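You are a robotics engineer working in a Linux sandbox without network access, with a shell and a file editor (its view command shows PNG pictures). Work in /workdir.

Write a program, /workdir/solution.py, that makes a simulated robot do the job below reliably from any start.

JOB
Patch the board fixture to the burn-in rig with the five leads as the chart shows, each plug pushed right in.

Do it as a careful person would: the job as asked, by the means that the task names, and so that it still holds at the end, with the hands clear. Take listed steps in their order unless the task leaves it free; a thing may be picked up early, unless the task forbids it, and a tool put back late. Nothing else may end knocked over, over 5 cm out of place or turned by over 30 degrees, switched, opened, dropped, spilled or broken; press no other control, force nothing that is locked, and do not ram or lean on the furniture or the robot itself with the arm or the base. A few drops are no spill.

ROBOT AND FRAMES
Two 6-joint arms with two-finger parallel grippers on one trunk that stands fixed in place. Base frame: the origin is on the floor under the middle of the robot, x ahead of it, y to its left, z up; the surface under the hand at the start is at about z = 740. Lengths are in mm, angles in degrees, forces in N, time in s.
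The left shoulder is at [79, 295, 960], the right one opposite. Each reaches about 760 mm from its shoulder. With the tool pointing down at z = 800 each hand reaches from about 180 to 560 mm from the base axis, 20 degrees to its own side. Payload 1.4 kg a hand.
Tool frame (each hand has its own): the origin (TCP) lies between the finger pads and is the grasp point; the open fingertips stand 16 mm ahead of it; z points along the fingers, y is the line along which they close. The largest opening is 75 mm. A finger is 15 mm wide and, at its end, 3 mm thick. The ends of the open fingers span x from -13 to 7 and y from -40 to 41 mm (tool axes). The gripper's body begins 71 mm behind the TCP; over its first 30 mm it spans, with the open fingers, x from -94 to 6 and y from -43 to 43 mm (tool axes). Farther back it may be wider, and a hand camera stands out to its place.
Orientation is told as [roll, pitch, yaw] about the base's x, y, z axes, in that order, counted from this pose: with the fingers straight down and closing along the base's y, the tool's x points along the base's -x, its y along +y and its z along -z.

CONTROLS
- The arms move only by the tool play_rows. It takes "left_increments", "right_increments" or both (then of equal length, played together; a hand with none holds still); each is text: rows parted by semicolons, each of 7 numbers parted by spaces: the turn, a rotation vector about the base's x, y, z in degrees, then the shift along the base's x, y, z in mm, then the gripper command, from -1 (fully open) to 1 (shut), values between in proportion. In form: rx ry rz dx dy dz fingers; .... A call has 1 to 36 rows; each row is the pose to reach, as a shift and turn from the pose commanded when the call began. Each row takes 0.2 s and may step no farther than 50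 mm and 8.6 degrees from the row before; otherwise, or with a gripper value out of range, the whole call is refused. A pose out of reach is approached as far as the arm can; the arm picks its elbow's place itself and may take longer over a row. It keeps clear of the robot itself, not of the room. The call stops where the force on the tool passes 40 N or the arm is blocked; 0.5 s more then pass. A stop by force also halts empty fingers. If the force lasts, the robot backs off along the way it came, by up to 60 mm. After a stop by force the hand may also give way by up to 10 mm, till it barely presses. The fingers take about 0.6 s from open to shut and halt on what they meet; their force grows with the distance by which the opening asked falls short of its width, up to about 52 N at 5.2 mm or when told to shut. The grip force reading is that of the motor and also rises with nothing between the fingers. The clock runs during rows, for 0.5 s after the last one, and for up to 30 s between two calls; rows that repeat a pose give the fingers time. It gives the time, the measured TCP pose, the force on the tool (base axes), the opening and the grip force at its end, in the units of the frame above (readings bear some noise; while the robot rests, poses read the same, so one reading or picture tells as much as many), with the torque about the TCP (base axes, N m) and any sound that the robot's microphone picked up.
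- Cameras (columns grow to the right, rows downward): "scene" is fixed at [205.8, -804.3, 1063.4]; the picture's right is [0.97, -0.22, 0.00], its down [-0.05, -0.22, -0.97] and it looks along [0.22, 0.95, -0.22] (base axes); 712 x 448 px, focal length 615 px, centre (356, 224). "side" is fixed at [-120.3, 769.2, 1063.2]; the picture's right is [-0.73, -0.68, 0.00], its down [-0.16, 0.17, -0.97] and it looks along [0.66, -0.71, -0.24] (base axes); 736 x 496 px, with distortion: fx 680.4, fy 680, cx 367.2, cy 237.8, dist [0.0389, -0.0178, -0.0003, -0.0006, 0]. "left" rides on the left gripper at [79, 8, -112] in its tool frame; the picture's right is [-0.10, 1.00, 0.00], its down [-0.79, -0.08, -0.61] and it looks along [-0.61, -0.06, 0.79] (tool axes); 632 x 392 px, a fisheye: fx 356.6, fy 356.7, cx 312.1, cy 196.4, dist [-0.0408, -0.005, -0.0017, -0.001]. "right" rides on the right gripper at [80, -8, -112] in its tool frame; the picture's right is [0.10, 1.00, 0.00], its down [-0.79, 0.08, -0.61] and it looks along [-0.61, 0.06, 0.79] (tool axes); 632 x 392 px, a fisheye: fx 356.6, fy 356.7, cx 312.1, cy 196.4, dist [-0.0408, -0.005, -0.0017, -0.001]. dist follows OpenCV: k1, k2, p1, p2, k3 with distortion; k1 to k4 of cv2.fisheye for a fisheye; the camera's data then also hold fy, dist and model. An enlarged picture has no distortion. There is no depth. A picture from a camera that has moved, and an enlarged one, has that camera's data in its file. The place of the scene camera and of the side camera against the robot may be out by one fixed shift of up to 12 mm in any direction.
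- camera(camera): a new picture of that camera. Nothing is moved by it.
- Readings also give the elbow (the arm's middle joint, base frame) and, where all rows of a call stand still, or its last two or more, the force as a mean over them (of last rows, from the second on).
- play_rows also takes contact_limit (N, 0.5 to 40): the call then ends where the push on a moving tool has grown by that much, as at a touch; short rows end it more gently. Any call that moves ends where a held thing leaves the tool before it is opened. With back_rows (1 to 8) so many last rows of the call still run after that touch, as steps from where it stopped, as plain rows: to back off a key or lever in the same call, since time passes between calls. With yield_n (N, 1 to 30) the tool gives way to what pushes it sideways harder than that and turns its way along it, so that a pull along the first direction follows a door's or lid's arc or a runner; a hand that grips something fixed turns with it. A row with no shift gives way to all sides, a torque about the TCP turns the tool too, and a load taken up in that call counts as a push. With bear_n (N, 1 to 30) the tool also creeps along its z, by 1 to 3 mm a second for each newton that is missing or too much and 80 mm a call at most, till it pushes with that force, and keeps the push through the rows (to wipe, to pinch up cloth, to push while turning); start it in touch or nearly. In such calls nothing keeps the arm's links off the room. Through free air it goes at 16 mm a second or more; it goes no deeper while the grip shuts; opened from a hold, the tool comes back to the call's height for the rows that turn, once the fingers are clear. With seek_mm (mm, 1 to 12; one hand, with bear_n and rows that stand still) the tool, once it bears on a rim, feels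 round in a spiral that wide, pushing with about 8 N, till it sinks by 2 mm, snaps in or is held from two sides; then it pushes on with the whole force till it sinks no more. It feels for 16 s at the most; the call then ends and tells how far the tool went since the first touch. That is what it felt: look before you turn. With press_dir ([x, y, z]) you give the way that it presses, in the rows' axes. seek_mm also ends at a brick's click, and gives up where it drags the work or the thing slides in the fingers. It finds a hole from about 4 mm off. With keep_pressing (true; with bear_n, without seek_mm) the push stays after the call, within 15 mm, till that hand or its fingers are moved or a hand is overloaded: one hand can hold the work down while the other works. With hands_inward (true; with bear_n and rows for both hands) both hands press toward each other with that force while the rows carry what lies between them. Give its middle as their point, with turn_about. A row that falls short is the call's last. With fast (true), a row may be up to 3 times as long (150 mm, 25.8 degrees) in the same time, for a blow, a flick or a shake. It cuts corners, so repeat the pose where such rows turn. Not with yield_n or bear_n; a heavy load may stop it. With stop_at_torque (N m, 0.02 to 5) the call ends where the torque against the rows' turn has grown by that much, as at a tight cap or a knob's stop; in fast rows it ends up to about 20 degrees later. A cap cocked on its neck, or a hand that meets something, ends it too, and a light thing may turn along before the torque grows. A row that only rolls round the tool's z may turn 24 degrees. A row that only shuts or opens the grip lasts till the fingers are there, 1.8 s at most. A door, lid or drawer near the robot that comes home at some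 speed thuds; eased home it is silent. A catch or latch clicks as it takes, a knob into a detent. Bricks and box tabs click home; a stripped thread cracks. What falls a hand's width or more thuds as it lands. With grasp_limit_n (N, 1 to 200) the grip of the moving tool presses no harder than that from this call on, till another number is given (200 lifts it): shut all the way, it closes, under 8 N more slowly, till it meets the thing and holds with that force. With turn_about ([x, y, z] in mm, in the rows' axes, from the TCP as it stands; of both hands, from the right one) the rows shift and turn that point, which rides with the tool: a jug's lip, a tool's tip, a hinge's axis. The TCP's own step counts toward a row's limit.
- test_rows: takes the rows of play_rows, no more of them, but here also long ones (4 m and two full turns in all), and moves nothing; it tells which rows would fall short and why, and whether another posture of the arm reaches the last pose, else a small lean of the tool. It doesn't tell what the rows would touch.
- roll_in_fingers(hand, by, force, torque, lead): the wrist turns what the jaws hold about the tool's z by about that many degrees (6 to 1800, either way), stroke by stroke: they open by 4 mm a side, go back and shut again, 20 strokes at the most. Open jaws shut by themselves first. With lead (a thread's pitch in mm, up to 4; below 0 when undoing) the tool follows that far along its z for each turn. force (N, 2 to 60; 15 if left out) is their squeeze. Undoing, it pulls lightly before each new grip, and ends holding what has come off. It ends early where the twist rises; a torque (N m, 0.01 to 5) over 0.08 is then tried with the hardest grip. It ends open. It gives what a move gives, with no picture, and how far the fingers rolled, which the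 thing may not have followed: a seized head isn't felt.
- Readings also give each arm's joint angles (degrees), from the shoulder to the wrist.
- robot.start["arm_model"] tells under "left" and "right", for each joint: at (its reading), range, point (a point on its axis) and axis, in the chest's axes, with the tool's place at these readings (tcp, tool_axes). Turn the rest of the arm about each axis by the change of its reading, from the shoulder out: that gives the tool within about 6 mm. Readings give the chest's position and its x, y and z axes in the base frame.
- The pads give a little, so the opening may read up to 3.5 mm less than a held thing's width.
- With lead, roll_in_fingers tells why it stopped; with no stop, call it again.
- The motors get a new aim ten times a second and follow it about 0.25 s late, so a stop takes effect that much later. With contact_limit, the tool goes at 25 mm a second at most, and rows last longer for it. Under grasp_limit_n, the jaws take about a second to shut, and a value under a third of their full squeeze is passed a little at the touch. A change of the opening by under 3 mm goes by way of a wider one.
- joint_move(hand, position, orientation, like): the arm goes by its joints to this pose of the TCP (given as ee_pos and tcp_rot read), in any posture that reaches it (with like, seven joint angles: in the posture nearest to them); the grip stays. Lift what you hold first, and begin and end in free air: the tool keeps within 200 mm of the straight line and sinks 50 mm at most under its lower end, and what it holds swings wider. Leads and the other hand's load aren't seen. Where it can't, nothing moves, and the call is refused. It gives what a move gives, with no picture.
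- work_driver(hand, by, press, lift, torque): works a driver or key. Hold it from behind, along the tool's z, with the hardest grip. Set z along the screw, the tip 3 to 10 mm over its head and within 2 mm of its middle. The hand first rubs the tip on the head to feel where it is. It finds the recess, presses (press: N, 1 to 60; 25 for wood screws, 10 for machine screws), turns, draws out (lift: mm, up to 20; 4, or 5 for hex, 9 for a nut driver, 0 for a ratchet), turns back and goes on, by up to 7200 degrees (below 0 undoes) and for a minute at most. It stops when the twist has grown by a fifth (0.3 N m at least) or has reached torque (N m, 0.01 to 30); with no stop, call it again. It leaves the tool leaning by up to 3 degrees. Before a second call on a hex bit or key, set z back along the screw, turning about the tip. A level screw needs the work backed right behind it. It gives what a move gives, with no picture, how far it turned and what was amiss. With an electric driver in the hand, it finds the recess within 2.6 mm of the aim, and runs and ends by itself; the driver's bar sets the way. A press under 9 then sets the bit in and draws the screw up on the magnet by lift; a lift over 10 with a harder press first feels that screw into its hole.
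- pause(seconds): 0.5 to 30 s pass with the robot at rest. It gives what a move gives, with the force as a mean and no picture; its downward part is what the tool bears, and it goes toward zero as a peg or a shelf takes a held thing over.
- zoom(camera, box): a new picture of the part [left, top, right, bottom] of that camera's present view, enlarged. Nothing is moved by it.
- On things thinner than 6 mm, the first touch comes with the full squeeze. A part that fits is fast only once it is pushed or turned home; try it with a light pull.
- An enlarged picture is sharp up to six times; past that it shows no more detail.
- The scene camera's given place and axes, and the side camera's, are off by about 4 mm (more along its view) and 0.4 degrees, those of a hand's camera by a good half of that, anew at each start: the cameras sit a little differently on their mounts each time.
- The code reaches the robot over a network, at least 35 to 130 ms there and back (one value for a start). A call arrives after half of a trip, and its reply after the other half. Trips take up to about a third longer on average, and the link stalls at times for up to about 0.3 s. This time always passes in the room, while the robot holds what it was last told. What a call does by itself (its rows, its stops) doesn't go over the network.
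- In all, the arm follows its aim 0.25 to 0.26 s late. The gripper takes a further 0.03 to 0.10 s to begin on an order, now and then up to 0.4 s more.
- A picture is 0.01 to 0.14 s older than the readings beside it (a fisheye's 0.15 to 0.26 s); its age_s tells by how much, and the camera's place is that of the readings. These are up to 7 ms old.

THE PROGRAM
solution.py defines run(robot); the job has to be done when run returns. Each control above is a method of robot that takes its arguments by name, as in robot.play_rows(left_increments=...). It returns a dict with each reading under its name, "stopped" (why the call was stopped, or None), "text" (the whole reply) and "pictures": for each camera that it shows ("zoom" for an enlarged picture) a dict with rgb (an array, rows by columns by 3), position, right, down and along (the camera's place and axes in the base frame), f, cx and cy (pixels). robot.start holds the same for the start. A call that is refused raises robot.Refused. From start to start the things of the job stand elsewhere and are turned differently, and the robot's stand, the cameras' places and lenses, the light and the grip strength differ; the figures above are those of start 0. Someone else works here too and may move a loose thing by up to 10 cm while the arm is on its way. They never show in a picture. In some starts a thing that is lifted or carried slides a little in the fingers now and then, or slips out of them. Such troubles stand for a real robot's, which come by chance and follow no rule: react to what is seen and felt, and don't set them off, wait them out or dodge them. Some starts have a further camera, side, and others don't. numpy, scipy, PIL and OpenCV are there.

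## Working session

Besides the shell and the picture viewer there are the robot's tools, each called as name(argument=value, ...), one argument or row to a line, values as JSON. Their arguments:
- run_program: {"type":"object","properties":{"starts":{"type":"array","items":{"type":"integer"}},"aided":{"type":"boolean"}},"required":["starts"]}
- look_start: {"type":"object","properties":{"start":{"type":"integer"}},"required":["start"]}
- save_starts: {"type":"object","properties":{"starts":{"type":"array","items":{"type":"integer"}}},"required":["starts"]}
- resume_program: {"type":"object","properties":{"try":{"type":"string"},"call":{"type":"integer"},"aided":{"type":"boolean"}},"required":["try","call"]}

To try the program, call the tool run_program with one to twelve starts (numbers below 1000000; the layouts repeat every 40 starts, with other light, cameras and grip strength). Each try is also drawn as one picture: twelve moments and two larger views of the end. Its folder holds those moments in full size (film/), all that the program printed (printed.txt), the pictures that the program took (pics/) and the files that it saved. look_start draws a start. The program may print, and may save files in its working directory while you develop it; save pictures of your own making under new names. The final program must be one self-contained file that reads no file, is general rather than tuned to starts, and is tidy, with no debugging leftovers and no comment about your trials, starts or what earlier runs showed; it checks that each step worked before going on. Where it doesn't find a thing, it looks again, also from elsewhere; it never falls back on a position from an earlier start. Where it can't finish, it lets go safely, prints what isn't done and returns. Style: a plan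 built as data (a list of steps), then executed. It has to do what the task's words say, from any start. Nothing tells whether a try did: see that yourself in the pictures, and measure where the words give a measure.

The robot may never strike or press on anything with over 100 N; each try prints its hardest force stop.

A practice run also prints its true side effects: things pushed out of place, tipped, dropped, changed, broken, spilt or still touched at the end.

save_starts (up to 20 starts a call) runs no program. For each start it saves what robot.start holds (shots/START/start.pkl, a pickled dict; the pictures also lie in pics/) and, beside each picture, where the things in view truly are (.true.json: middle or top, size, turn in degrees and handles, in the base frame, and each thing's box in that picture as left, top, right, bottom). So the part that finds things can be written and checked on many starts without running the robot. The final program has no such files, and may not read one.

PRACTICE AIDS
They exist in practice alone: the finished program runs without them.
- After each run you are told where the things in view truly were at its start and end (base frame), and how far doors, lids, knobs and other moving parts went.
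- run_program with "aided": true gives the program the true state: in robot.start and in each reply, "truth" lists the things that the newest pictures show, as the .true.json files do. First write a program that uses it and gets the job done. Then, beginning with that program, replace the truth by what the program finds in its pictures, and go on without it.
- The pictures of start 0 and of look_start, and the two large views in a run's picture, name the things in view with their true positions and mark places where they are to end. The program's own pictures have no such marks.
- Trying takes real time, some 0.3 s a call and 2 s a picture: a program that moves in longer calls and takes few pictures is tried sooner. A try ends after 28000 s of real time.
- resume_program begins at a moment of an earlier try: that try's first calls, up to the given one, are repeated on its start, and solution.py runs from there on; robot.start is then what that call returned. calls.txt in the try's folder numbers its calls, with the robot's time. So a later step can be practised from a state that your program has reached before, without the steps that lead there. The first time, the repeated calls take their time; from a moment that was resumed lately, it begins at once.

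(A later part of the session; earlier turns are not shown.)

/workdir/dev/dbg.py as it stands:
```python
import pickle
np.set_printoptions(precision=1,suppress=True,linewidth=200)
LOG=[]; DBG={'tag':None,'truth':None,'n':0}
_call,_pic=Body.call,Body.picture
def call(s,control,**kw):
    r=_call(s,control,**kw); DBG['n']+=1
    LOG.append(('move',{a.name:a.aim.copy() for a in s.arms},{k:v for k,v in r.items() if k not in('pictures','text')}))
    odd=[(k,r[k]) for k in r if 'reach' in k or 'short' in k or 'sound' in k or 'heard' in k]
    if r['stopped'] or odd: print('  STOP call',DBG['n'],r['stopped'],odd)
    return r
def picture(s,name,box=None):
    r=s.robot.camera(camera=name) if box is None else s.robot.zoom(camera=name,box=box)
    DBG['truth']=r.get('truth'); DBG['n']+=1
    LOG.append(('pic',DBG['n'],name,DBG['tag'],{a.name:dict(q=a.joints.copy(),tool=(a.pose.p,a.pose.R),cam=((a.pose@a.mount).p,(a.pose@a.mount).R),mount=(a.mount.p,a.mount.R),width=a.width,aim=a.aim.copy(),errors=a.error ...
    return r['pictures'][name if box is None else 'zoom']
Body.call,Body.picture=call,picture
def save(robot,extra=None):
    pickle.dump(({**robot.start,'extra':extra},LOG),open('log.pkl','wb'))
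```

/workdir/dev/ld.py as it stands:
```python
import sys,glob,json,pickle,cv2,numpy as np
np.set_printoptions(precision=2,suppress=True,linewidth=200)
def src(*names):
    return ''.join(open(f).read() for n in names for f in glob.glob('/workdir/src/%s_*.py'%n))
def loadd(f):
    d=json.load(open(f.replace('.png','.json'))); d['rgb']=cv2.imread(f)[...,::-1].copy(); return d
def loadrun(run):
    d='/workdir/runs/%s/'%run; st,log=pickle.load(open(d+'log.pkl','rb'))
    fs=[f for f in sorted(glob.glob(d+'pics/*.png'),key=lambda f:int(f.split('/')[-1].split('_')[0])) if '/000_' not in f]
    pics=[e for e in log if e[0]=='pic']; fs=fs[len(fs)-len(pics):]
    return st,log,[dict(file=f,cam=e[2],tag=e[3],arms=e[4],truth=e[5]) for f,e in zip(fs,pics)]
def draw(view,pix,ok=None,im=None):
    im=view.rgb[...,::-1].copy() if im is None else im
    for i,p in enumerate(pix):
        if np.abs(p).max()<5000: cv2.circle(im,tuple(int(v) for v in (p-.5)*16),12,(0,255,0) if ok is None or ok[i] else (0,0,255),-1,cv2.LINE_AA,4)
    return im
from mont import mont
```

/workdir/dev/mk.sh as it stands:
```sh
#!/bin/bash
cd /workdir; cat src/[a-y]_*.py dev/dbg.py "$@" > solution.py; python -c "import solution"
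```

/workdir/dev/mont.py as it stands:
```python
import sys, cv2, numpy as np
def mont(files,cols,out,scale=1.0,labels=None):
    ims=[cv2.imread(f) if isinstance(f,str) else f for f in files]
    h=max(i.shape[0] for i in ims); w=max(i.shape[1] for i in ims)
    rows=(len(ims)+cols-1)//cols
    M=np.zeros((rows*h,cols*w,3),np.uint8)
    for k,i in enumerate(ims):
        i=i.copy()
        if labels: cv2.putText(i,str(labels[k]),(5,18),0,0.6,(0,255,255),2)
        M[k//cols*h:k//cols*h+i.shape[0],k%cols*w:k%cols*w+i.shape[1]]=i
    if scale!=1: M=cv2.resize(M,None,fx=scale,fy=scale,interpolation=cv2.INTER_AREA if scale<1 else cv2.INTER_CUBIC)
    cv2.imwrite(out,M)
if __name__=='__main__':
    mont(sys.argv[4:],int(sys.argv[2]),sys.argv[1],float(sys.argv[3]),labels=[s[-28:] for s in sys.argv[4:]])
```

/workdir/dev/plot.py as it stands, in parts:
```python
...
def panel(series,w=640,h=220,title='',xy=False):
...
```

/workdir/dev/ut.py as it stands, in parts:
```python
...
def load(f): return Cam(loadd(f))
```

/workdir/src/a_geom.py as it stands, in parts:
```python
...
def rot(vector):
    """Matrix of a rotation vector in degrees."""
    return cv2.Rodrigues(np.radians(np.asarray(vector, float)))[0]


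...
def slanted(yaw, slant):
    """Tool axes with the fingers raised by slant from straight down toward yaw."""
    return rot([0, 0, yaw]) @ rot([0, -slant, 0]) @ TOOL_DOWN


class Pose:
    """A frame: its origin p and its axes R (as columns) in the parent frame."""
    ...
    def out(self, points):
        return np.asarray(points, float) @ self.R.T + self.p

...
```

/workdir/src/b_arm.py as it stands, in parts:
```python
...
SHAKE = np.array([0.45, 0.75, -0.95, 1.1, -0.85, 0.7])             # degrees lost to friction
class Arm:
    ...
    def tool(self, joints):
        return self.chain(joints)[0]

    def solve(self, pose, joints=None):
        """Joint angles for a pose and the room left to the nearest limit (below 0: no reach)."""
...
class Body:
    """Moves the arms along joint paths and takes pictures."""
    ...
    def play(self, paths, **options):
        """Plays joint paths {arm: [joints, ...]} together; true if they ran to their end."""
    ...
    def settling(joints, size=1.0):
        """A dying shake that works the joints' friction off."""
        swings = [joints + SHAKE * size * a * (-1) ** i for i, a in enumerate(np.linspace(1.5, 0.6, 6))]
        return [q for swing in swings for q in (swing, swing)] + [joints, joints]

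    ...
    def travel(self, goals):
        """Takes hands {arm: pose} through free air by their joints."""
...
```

run_program(
  starts=[0],
  aided=true,
)

```text
start 0: the program ran to its end; ended at 340 s after 173 calls; force stops 0; side effects: patch blue lead b is still touched; picture: runs/016_start0/film.png
truly, at the start (base frame, mm): red lead middle [262.0, -232.0, 743.0]; red plug middle [327.0, -152.0, 746.0], turned -66.0 degrees; red plug middle [288.0, -132.0, 746.0], turned -58.0 degrees; black lead middle [560.0, 399.0, 743.0]; black plug middle [537.0, 298.0, 746.0], turned -119.0 degrees; black plug middle [497.0, 317.0, 746.0], turned -109.0 degrees; yellow lead middle [214.0, 323.0, 743.0]; yellow plug middle [278.0, 242.0, 746.0], turned -52.0 degrees; yellow plug middle [238.0, 222.0, 746.0], turned -113.0 degrees; blue lead middle [415.0, 331.0, 743.0]; blue plug middle [410.0, 228.0, 746.0], turned -99.0 degrees; blue plug middle [367.0, 239.0, 746.0], turned -132.0 degrees; white lead middle [466.0, -233.0, 743.0]; white plug middle [530.0, -151.0, 746.0], turned -85.0 degrees; white plug middle [491.0, -132.0, 746.0], turned -81.0 degrees
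truly, at the end (base frame, mm): red lead middle [262.0, -232.0, 743.0]; red plug middle [327.0, -152.0, 746.0], turned -66.0 degrees; red plug middle [288.0, -132.0, 746.0], turned -58.0 degrees; black lead middle [560.0, 399.0, 743.0]; black plug middle [537.0, 298.0, 746.0], turned -119.0 degrees; black plug middle [497.0, 317.0, 746.0], turned -109.0 degrees; yellow lead middle [214.0, 323.0, 743.0]; yellow plug middle [278.0, 242.0, 746.0], turned -52.0 degrees; yellow plug middle [238.0, 222.0, 746.0], turned -113.0 degrees; blue lead middle [482.0, 168.0, 859.0]; blue plug middle [427.0, 203.0, 752.0], turned -76.0 degrees; blue plug middle [441.0, 83.0, 861.0], turned 159.0 degrees; white lead middle [466.0, -233.0, 743.0]; white plug middle [530.0, -151.0, 746.0], turned -85.0 degrees; white plug middle [491.0, -132.0, 746.0], turned -81.0 degrees; patch chart middle [714.0, 32.0, 873.0], turned -77.0 degrees
0.8  0.5  6.1] ([399.0, 111.0, 798.0], 1)
OFF (3.5, 0)
   hover3 tip [3.99, -0.18, 1.78] tilt [ 0.6 -0. ] sh 0.76 0.68 in [-3.8 -0.1 19.4] F [ 0.1  0.1 -0.1] ([406.0, 109.0, 800.0], 2)
   touch tip [-0.28, -0.01, -3.02] tilt [-0.1  0.1] sh 0.75 0.76 in [-3.6 -0.1 19.4] F [ 0.8 -0.4  1.5] ([403.0, 110.0, 795.0], 1)
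   6N tip [0.1, -0.07, -4.55] tilt [-0.1  0.1] sh 0.74 0.70 in [-3.6  0.  19.2] F [ 4.2 -0.7  2.1] ([403.0, 110.0, 794.0], 1)
OFF (-3.5, 0)
   hover3 tip [-5.96, 0.85, -0.5] tilt [-0.5 -0. ] sh 0.75 0.81 in [-2.7  0.  18.1] F [ 0.4 -1.9 -1.2] ([399.0, 113.0, 798.0], 0)
   touch tip [-5.1, 0.74, -0.65] tilt [-0.3 -0.1] sh 0.75 0.66 in [-2.8 -0.  18.6] F [-0.5  0.3  1.2] ([399.0, 112.0, 798.0], 0)
   6N tip [-5.66, 0.9, -0.68] tilt [ 0.1 -0.1] sh 0.74 0.71 in [-3.2 -0.  18.8] F [-1.7 -0.1  5.9] ([398.0, 113.0, 798.0], 0)
OFF (0, 0)
   hover3 tip [-1.69, 2.39, 0.5] tilt [-0.1  0.2] sh 0.74 0.72 in [-3.8  0.  19.4] F [ 1.   0.4 -0.9] ([402.0, 113.0, 799.0], 0)
   touch tip [-3.61, -0.37, -0.54] tilt [-0.6  0.2] sh 0.72 0.71 in [-2.3  0.  17.7] F [-1.9  0.7  3.6] ([400.0, 111.0, 798.0], 0)
   6N tip [-3.94, -0.37, -0.72] tilt [-0.3  0.2] sh 0.72 0.65 in [-2.7 -0.  18.5] F [ 0.8 -0.1  4.3] ([400.0, 111.0, 798.0], 0)
   7N tip [-3.51, -0.54, -0.88] tilt [0.  0.2] sh 0.75 0.73 in [-2.7 -0.  18.3] F [ 0.5 -0.1  6.9] ([400.0, 111.0, 798.0], 0)
   8N tip [-3.82, -0.6, -0.8] tilt [-0.1  0.3] sh 0.76 0.70 in [-2.6  0.  17.9] F [ 1.2 -0.4  6.3] ([400.0, 111.0, 798.0], 0)
   9N tip [-3.64, -0.58, -0.86] tilt [0.3 0.3] sh 0.74 0.70 in [-2.7 -0.  18.3] F [1.1 0.2 7.9] ([400.0, 111.0, 798.0], 0)
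   10N tip [-4.0, -0.58, -0.78] tilt [0.4 0.3] sh 0.75 0.67 in [-2.7  0.  18.1] F [1.4 0.6 7.5] ([400.0, 111.0, 798.0], 0)
   11N tip [-3.98, -0.59, -0.75] tilt [0.4 0.3] sh 0.74 0.71 in [-2.7 -0.  18.2] F [2.5 0.4 6.9] ([400.0, 111.0, 798.0], 0)
   3N tip [-3.79, -0.67, -0.78] tilt [0.  0.3] sh 0.75 0.67 in [-2.6 -0.  18.1] F [-1.1  1.1  4.5] ([400.0, 110.0, 798.0], 1)
   0N tip [-2.92, -1.08, -0.67] tilt [-0.1  0.2] sh 0.76 0.59 in [-1.8  0.1 17.1] F [-0.3  1.4 -0.1] ([401.0, 109.0, 798.0], 0)
   -2N tip [4.3, -2.67, 4.86] tilt [ 1.4 -0.2] sh 0.76 0.68 in [-3.8 -0.1 19.3] F [ 0.2  0.2 -0.5] ([406.0, 106.0, 803.0], 1)
   -4N tip [24.4, -7.54, 26.34] tilt [ 7.  -0.9] sh 0.77 0.78 in [-3.8 -0.1 19.3] F [-0.3 -1.  -0.2] ([421.0, 95.0, 824.0], 6)
   -6N tip [52.27, -11.82, 64.58] tilt [15.3 -2.4] sh 0.00 0.82 in [-4.  -0.  19.7] F [-0.4 -0.  -1.9] ([427.0, 203.0, 752.0], 66)
```

```bash
cd /workdir/runs/016_start0; cat printed.txt | cut -c1-190
```

```text
fix [410.2  78.6 770.9] 1.8865655007076774 gap [101.8   0.   25.1]
hover [362.  249.7 738. ] [362.  249.6 746. ] -104.05964673386501 0.86 ([367.0, 239.0, 746.0], 90)
hover [361.4 250.1 737.7] [361.2 250.4 746. ] -104.02826348555172 0.82 ([367.0, 239.0, 746.0], 90)
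touch [ 0.1 -1.1 -2.3] [-0.7 -1.4  0.4]
low [-3.9  0.3 19.6] [361.1 250.1 737.6] 0.77
width 10.9 [ 0.1 -1.1 -2.4]
held [-3.7 -0.5 19.3] 53.640683782188894 0.53
OFF (0, 1.5)
   hover2 tip [0.6, 1.28, 2.73] tilt [-0.2  0.2] sh 0.76 0.53 in [-3.8 -0.1 19.4] F [ 0.3 -0.4  1.1] ([404.0, 111.0, 801.0], 1)
   touch tip [-3.05, 1.83, -0.38] tilt [-1.1  0.5] sh 0.76 0.58 in [-2.5  0.1 17.6] F [-0.5  0.2  3.6] ([401.0, 113.0, 798.0], 1)
   6N tip [-3.48, 1.96, -0.62] tilt [-1.6  0.6] sh 0.75 0.72 in [-3.   0.1 18.3] F [ 1.3 -0.9  5.7] ([401.0, 113.0, 798.0], 1)
OFF (0, -2.2)
   hover3 tip [-1.59, 0.08, 0.51] tilt [-1.1  0.2] sh 0.76 0.73 in [-2.4  0.1 17.3] F [-0.4  0.3 -0.1] ([403.0, 110.0, 799.0], 0)
   touch tip [-2.64, -1.36, -0.74] tilt [-1.3  0.4] sh 0.72 0.59 in [-2.1  0.  17.7] F [0.5 0.5 0.8] ([401.0, 109.0, 798.0], 0)
   6N tip [-3.29, -0.84, -0.93] tilt [-0.8  0.4] sh 0.74 0.63 in [-2.6  0.  18.3] F [ 1.4 -0.1  3.8] ([401.0, 110.0, 797.0], 0)
OFF (0, 3)
   hover3 tip [-3.03, 2.89, -0.36] tilt [-0.6  0.4] sh 0.76 0.56 in [-0.1  0.2 15.3] F [-0.2  0.  -0.5] ([404.0, 112.0, 798.0], 1)
   touch tip [-2.94, 2.78, -0.98] tilt [-0.7  0.4] sh 0.77 0.62 in [-1.3  0.1 16.8] F [-0.2  0.2  0.3] ([404.0, 112.0, 798.0], 0)
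   6N tip [-2.59, 2.69, -1.17] tilt [-0.7  0.4] sh 0.73 0.65 in [-1.4  0.1 16.6] F [0.  0.2 6.5] ([404.0, 112.0, 798.0], 0)
OFF (2, 0)
   hover3 tip [0.71, 0.77, 0.87] tilt [-0.6  0.1] sh 0.75 0.76 in [-3.2 -0.  18.5] F [-0.2  1.7  0.5] ([406.0, 110.0, 799.0], 1)
   touch tip [-3.17, 0.21, -2.46] tilt [-1.6  0.2] sh 0.74 0.62 in [-1.3  0.1 17. ] F [0.  1.6 1.6] ([403.0, 110.0, 796.0], 0)
   6N tip [-2.98, 0.08, -2.78] tilt [-1.7  0.2] sh 0.72 0.58 in [-1.4  0.1 16.9] F [ 4.4 -0.6  1.3] ([403.0, 110.0, 796.0], 0)
OFF (-2, 0)
   hover3 tip [-2.49, -0.76, 1.63] tilt [0.3 0.1] sh 0.77 0.73 in [-4.  -0.2 19.6] F [0.2 0.6 0.4] ([401.0, 110.0, 800.0], 2)
   touch tip [-4.83, -0.35, -0.38] tilt [-0.7  0.2] sh 0.73 0.77 in [-2.6  0.  17.7] F [-1.1 -0.2  2.7] ([400.0, 111.0, 798.0], 1)
   6N tip [-5.76, -0.14, -0.44] tilt [-0.9  0.3] sh 0.74 0.81 in [-3.  -0.  18.3] F [-0.8  0.5  6.1] ([399.0, 111.0, 798.0], 1)
OFF (3.5, 0)
   hover3 tip [3.99, -0.18, 1.78] tilt [ 0.6 -0. ] sh 0.76 0.68 in [-3.8 -0.1 19.4] F [ 0.1  0.1 -0.1] ([406.0, 109.0, 800.0], 2)
   touch tip [-0.28, -0.01, -3.02] tilt [-0.1  0.1] sh 0.75 0.76 in [-3.6 -0.1 19.4] F [ 0.8 -0.4  1.5] ([403.0, 110.0, 795.0], 1)
   6N tip [0.1, -0.07, -4.55] tilt [-0.1  0.1] sh 0.74 0.70 in [-3.6  0.  19.2] F [ 4.2 -0.7  2.1] ([403.0, 110.0, 794.0], 1)
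OFF (-3.5, 0)
   hover3 tip [-5.96, 0.85, -0.5] tilt [-0.5 -0. ] sh 0.75 0.81 in [-2.7  0.  18.1] F [ 0.4 -1.9 -1.2] ([399.0, 113.0, 798.0], 0)
   touch tip [-5.1, 0.74, -0.65] tilt [-0.3 -0.1] sh 0.75 0.66 in [-2.8 -0.  18.6] F [-0.5  0.3  1.2] ([399.0, 112.0, 798.0], 0)
   6N tip [-5.66, 0.9, -0.68] tilt [ 0.1 -0.1] sh 0.74 0.71 in [-3.2 -0.  18.8] F [-1.7 -0.1  5.9] ([398.0, 113.0, 798.0], 0)
OFF (0, 0)
   hover3 tip [-1.69, 2.39, 0.5] tilt [-0.1  0.2] sh 0.74 0.72 in [-3.8  0.  19.4] F [ 1.   0.4 -0.9] ([402.0, 113.0, 799.0], 0)
   touch tip [-3.61, -0.37, -0.54] tilt [-0.6  0.2] sh 0.72 0.71 in [-2.3  0.  17.7] F [-1.9  0.7  3.6] ([400.0, 111.0, 798.0], 0)
   6N tip [-3.94, -0.37, -0.72] tilt [-0.3  0.2] sh 0.72 0.65 in [-2.7 -0.  18.5] F [ 0.8 -0.1  4.3] ([400.0, 111.0, 798.0], 0)
   7N tip [-3.51, -0.54, -0.88] tilt [0.  0.2] sh 0.75 0.73 in [-2.7 -0.  18.3] F [ 0.5 -0.1  6.9] ([400.0, 111.0, 798.0], 0)
   8N tip [-3.82, -0.6, -0.8] tilt [-0.1  0.3] sh 0.76 0.70 in [-2.6  0.  17.9] F [ 1.2 -0.4  6.3] ([400.0, 111.0, 798.0], 0)
   9N tip [-3.64, -0.58, -0.86] tilt [0.3 0.3] sh 0.74 0.70 in [-2.7 -0.  18.3] F [1.1 0.2 7.9] ([400.0, 111.0, 798.0], 0)
   10N tip [-4.0, -0.58, -0.78] tilt [0.4 0.3] sh 0.75 0.67 in [-2.7  0.  18.1] F [1.4 0.6 7.5] ([400.0, 111.0, 798.0], 0)
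   11N tip [-3.98, -0.59, -0.75] tilt [0.4 0.3] sh 0.74 0.71 in [-2.7 -0.  18.2] F [2.5 0.4 6.9] ([400.0, 111.0, 798.0], 0)
   3N tip [-3.79, -0.67, -0.78] tilt [0.  0.3] sh 0.75 0.67 in [-2.6 -0.  18.1] F [-1.1  1.1  4.5] ([400.0, 110.0, 798.0], 1)
   0N tip [-2.92, -1.08, -0.67] tilt [-0.1  0.2] sh 0.76 0.59 in [-1.8  0.1 17.1] F [-0.3  1.4 -0.1] ([401.0, 109.0, 798.0], 0)
   -2N tip [4.3, -2.67, 4.86] tilt [ 1.4 -0.2] sh 0.76 0.68 in [-3.8 -0.1 19.3] F [ 0.2  0.2 -0.5] ([406.0, 106.0, 803.0], 1)
   -4N tip [24.4, -7.54, 26.34] tilt [ 7.  -0.9] sh 0.77 0.78 in [-3.8 -0.1 19.3] F [-0.3 -1.  -0.2] ([421.0, 95.0, 824.0], 6)
   -6N tip [52.27, -11.82, 64.58] tilt [15.3 -2.4] sh 0.00 0.82 in [-4.  -0.  19.7] F [-0.4 -0.  -1.9] ([427.0, 203.0, 752.0], 66)
```

```bash
cd /workdir; cat > dev/x3.py <<'E'
def run(robot):
    b=Body(robot); L,R=b.arms; out={}
    b.travel({L:Pose([400,110,880],slanted(-20,55)),R:Pose([400,-140,880],slanted(20,55))})
    q0={a:a.aim.copy() for a in b.arms}
    def fine(a): return a.solve(a.told,a.joints)[0]
    b.play({a:b.settling(q0[a]) for a in b.arms})
    tri=np.r_[np.arange(0,2.2,.1),np.arange(2.2,-2.2,-.1),np.arange(-2.2,2.2,.1),[2.2]*6,[1.2]*6]
    rows=[]
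    for t in tri:
        b.play({a:[q0[a]+SHAKE*t] for a in b.arms}); rows.append([t,*(fine(L)-q0[L]),*(fine(R)-q0[R])])
    out['ramp']=np.array(rows); rng=np.random.default_rng(1)
    def scheme(q,hi,lo,n,hold): return [q+SHAKE*s*(-1)**i for i,s in enumerate(np.linspace(hi,lo,n)) for _ in range(hold)]+[q,q]
    for name,args in dict(cur=(1.5,.6,6,2),slow=(1.6,.5,16,2),fast=(2.6,.8,30,1),fast2=(2.0,.8,16,1),three=(1.5,.6,10,3),low=(1.25,.7,10,2)).items():
        E=[]
        for k in range(8):
            q={a:q0[a]+rng.normal(0,.4,6) for a in b.arms}
            b.play({a:scheme(q[a],*args) for a in b.arms})
            E.append([np.r_[(a.told.p-a.tool(q[a]).p)@rot([0,0,-20*a.side]),fine(a)-q[a]] for a in b.arms])
        E=np.array(E); out[name]=E
        for i in (0,1): print(name,'mean',E[:,i,:3].mean(0),'sd',E[:,i,:3].std(0),'q mean',np.round(E[:,i,3:].mean(0)*100),'sd',np.round(E[:,i,3:].std(0)*100))
    pickle.dump(out,open('out.pkl','wb'))
E
dev/mk.sh dev/x3.py; cat dev/plot.py
```

```text
import cv2,numpy as np
def panel(series,w=640,h=220,title='',xy=False):
    im=np.full((h,w,3),255,np.uint8); cols=[(200,0,0),(0,0,220),(0,150,0),(0,150,200),(150,0,150),(80,80,80)]
    S=[(np.arange(len(s)),np.asarray(s)) if not xy else (np.asarray(s[0]),np.asarray(s[1])) for s in series]
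    X=np.concatenate([s[0] for s in S]);Y=np.concatenate([s[1] for s in S])
    x0,x1,y0,y1=X.min(),X.max()+1e-9,Y.min(),Y.max()+1e-9
    f=lambda x,y:(int(40+(x-x0)/(x1-x0)*(w-50)),int(h-15-(y-y0)/(y1-y0)*(h-35)))
    if y0<0<y1: cv2.line(im,f(x0,0),f(x1,0),(200,200,200))
    if x0<0<x1: cv2.line(im,f(0,y0),f(0,y1),(200,200,200))
    for (x,y),c in zip(S,cols):
        for i in range(len(x)):
            cv2.circle(im,f(x[i],y[i]),2,c,-1)
            if i and not xy: cv2.line(im,f(x[i-1],y[i-1]),f(x[i],y[i]),c)
    cv2.putText(im,f'{title}  x[{x0:.1f},{x1:.1f}]',(60,12),0,.4,(0,0,0)); cv2.putText(im,f'{y1:.2f}',(0,24),0,.4,(0,0,0)); cv2.putText(im,f'{y0:.2f}',(0,h-12),0,.4,(0,0,0))
    return im
```

run_program(
  starts=[0,41],
)

```text
start 0: the program ran to its end; ended at 373 s after 172 calls; force stops 0; side effects: none; picture: runs/017_start0/film.png
truly, at the start (base frame, mm): red lead middle [262.0, -232.0, 743.0]; red plug middle [327.0, -152.0, 746.0], turned -66.0 degrees; red plug middle [288.0, -132.0, 746.0], turned -58.0 degrees; black lead middle [560.0, 399.0, 743.0]; black plug middle [537.0, 298.0, 746.0], turned -119.0 degrees; black plug middle [497.0, 317.0, 746.0], turned -109.0 degrees; yellow lead middle [214.0, 323.0, 743.0]; yellow plug middle [278.0, 242.0, 746.0], turned -52.0 degrees; yellow plug middle [238.0, 222.0, 746.0], turned -113.0 degrees; blue lead middle [415.0, 331.0, 743.0]; blue plug middle [410.0, 228.0, 746.0], turned -99.0 degrees; blue plug middle [367.0, 239.0, 746.0], turned -132.0 degrees; white lead middle [466.0, -233.0, 743.0]; white plug middle [530.0, -151.0, 746.0], turned -85.0 degrees; white plug middle [491.0, -132.0, 746.0], turned -81.0 degrees
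truly, at the end (base frame, mm): red lead middle [262.0, -232.0, 743.0]; red plug middle [327.0, -152.0, 746.0], turned -66.0 degrees; red plug middle [288.0, -132.0, 746.0], turned -58.0 degrees; black lead middle [560.0, 399.0, 743.0]; black plug middle [537.0, 298.0, 746.0], turned -119.0 degrees; black plug middle [497.0, 317.0, 746.0], turned -109.0 degrees; yellow lead middle [214.0, 323.0, 743.0]; yellow plug middle [278.0, 242.0, 746.0], turned -52.0 degrees; yellow plug middle [238.0, 222.0, 746.0], turned -113.0 degrees; blue lead middle [415.0, 331.0, 743.0]; blue plug middle [410.0, 228.0, 746.0], turned -99.0 degrees; blue plug middle [367.0, 239.0, 746.0], turned -132.0 degrees; white lead middle [466.0, -233.0, 743.0]; white plug middle [530.0, -151.0, 746.0], turned -85.0 degrees; white plug middle [491.0, -132.0, 746.0], turned -81.0 degrees; patch chart middle [714.0, 32.0, 873.0], turned -77.0 degrees
cur mean [-1.9 -0.2 -1.5] sd [0.7 1.  1.3] q mean [16. -7. 17. 30. 17.  3.] sd [18. 21. 12. 29. 18. 15.]
cur mean [-1.6 -0.1 -0.7] sd [0.9 0.6 1.3] q mean [  0. -19.  11.  40.  -2.  -1.] sd [13. 15. 16. 16. 19. 14.]
slow mean [-1.4 -0.  -1. ] sd [0.7 1.  1.2] q mean [11. -6.  2. 43. 14.  1.] sd [15. 20. 16. 24.  7. 10.]
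slow mean [-0.5  0.1 -1.1] sd [1.  0.8 0.8] q mean [ 4. 12.  2.  8.  3. -2.] sd [16. 19. 19. 19. 13.  5.]
fast mean [-1.4  0.  -1.1] sd [0.6 0.5 1.1] q mean [11. -6.  5. 39. 18.  6.] sd [ 9. 16. 16. 15.  9.  6.]
fast mean [-1.3 -0.3 -1.4] sd [1.  0.6 1.2] q mean [-6. -0. 10. 24. -5.  8.] sd [12. 18. 14. 16. 12.  7.]
fast2 mean [-0.8  0.1 -0.7] sd [0.9 0.8 1.1] q mean [  6.  -0. -14.  53.  12.   3.] sd [13. 13. 14. 25. 10.  8.]
fast2 mean [-0.4 -0.6 -0.6] sd [0.5 0.7 1.4] q mean [-11.   2.   2.  12.  -8.   3.] sd [10. 29. 13. 18. 19. 22.]
three mean [-1.6 -0.5 -1.1] sd [0.7 0.8 1.1] q mean [24. -7. 12. 29. 31.  2.] sd [14. 14. 18. 26. 10.  8.]
three mean [-0.7 -0.6 -1. ] sd [0.8 0.6 0.9] q mean [-11.   3.   8.   9. -11.  -6.] sd [10. 18. 23. 22. 13.  9.]
low mean [-1.5 -0.4 -1.1] sd [0.5 0.4 0.7] q mean [19. -5.  3. 45. 19.  1.] sd [10.  9. 12.  9. 13.  9.]
low mean [-1.4  0.  -1.3] sd [0.4 0.8 0.7] q mean [ 1. -4. 19. 10. -5.  1.] sd [15. 15.  7. 11. 17. 13.]

start 41: the program ran to its end; ended at 390 s after 172 calls; force stops 0; side effects: none; picture: runs/017_start41/film.png
truly, at the start (base frame, mm): red lead middle [396.0, -381.0, 743.0]; red plug middle [439.0, -287.0, 746.0], turned -52.0 degrees; red plug middle [396.0, -278.0, 746.0], turned -44.0 degrees; black lead middle [600.0, 230.0, 743.0]; black plug middle [612.0, 127.0, 746.0], turned -99.0 degrees; black plug middle [568.0, 132.0, 746.0], turned -90.0 degrees; yellow lead middle [305.0, 237.0, 743.0]; yellow plug middle [351.0, 144.0, 746.0], turned -51.0 degrees; yellow plug middle [308.0, 134.0, 746.0], turned -80.0 degrees; blue lead middle [468.0, 248.0, 743.0]; blue plug middle [514.0, 155.0, 746.0], turned -69.0 degrees; blue plug middle [471.0, 144.0, 746.0], turned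 -103.0 degrees; white lead middle [496.0, -428.0, 743.0]; white plug middle [540.0, -334.0, 746.0], turned -72.0 degrees; white plug middle [497.0, -325.0, 746.0], turned -68.0 degrees; patch chart middle [746.0, -99.0, 873.0], turned -92.0 degrees
truly, at the end (base frame, mm): red lead middle [396.0, -381.0, 743.0]; red plug middle [439.0, -287.0, 746.0], turned -52.0 degrees; red plug middle [396.0, -278.0, 746.0], turned -44.0 degrees; black lead middle [600.0, 230.0, 743.0]; black plug middle [612.0, 127.0, 746.0], turned -99.0 degrees; black plug middle [568.0, 132.0, 746.0], turned -90.0 degrees; yellow lead middle [305.0, 237.0, 743.0]; yellow plug middle [351.0, 144.0, 746.0], turned -51.0 degrees; yellow plug middle [308.0, 134.0, 746.0], turned -80.0 degrees; blue lead middle [468.0, 248.0, 743.0]; blue plug middle [514.0, 155.0, 746.0], turned -69.0 degrees; blue plug middle [471.0, 144.0, 746.0], turned -103.0 degrees; white lead middle [496.0, -428.0, 743.0]; white plug middle [540.0, -334.0, 746.0], turned -72.0 degrees; white plug middle [497.0, -325.0, 746.0], turned -68.0 degrees; patch chart middle [746.0, -99.0, 873.0], turned -92.0 degrees
cur mean [-2.4 -0.2 -2.4] sd [0.6 0.4 0.9] q mean [10. -2. 30. 22.  0.  1.] sd [ 7.  8. 11. 12.  8.  8.]
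cur mean [-0.9 -0.3 -1.5] sd [0.4 0.5 0.5] q mean [-2. 10.  1. 26.  1.  1.] sd [11. 13. 11. 22. 10.  9.]
slow mean [-2.1  0.3 -1.3] sd [0.8 0.3 1.2] q mean [  6. -18.  32.  16.   9.   0.] sd [ 7. 14. 13. 14. 10.  7.]
slow mean [-0.7 -0.  -1.5] sd [0.5 0.3 0.4] q mean [ 0. 14.  1. 18. -3. -5.] sd [ 6. 15. 13. 15. 11.  7.]
fast mean [-1.7  0.1 -1.4] sd [0.8 0.6 1.6] q mean [ 8. -7. 21. 18. 10.  2.] sd [ 9. 18. 15. 17. 20.  6.]
fast mean [-0.3 -0.2 -1.1] sd [1.2 0.4 1.4] q mean [ -5.  15. -12.  29.  -7.   5.] sd [ 7. 12. 13. 24.  8.  9.]
fast2 mean [-1.8 -0.1 -0.7] sd [1.3 0.8 1.1] q mean [  8. -23.  21.  29.   3.   2.] sd [10. 21. 30. 20. 13.  8.]
fast2 mean [ 0.4 -0.2  0.1] sd [0.8 0.8 1.4] q mean [ -6.   5. -19.  24.  -6.   0.] sd [14. 24. 12. 28. 13. 20.]
three mean [-1.7  0.3 -1. ] sd [0.6 0.7 0.9] q mean [  7. -15.  24.  18.  12.  -4.] sd [ 8.  8.  7. 19. 11.  8.]
three mean [-0.8 -0.6 -1.4] sd [0.5 0.2 0.9] q mean [-10.  11.  -3.  31.  -7.  -9.] sd [ 8. 10. 11. 12. 17.  3.]
low mean [-1.5 -0.6 -0.1] sd [0.5 0.4 1.2] q mean [ 20. -26.  20.  18.  18.   4.] sd [ 7. 15.  9. 12.  9.  8.]
low mean [-1.  -0.7 -1. ] sd [0.6 0.6 0.4] q mean [-11.  -1.   3.  28.  -8. -10.] sd [11. 12.  7. 26.  9.  8.]
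```

```bash
cd /workdir/dev; cat > u6.py <<'E'
from ld import *
from plot import panel
exec(src('a','b'))
O=[pickle.load(open('../runs/017_start%d/out.pkl'%s,'rb'))['ramp'] for s in (0,41)]
ims=[]
for j in range(6):
    ims.append(panel([(o[:,0]*SHAKE[j],o[:,k+j]) for o in O for k in (1,7)],600,380,'joint %d'%j,xy=True))
mont(ims,3,'m1.png')
E
python u6.py
```

```text
(no output)
```

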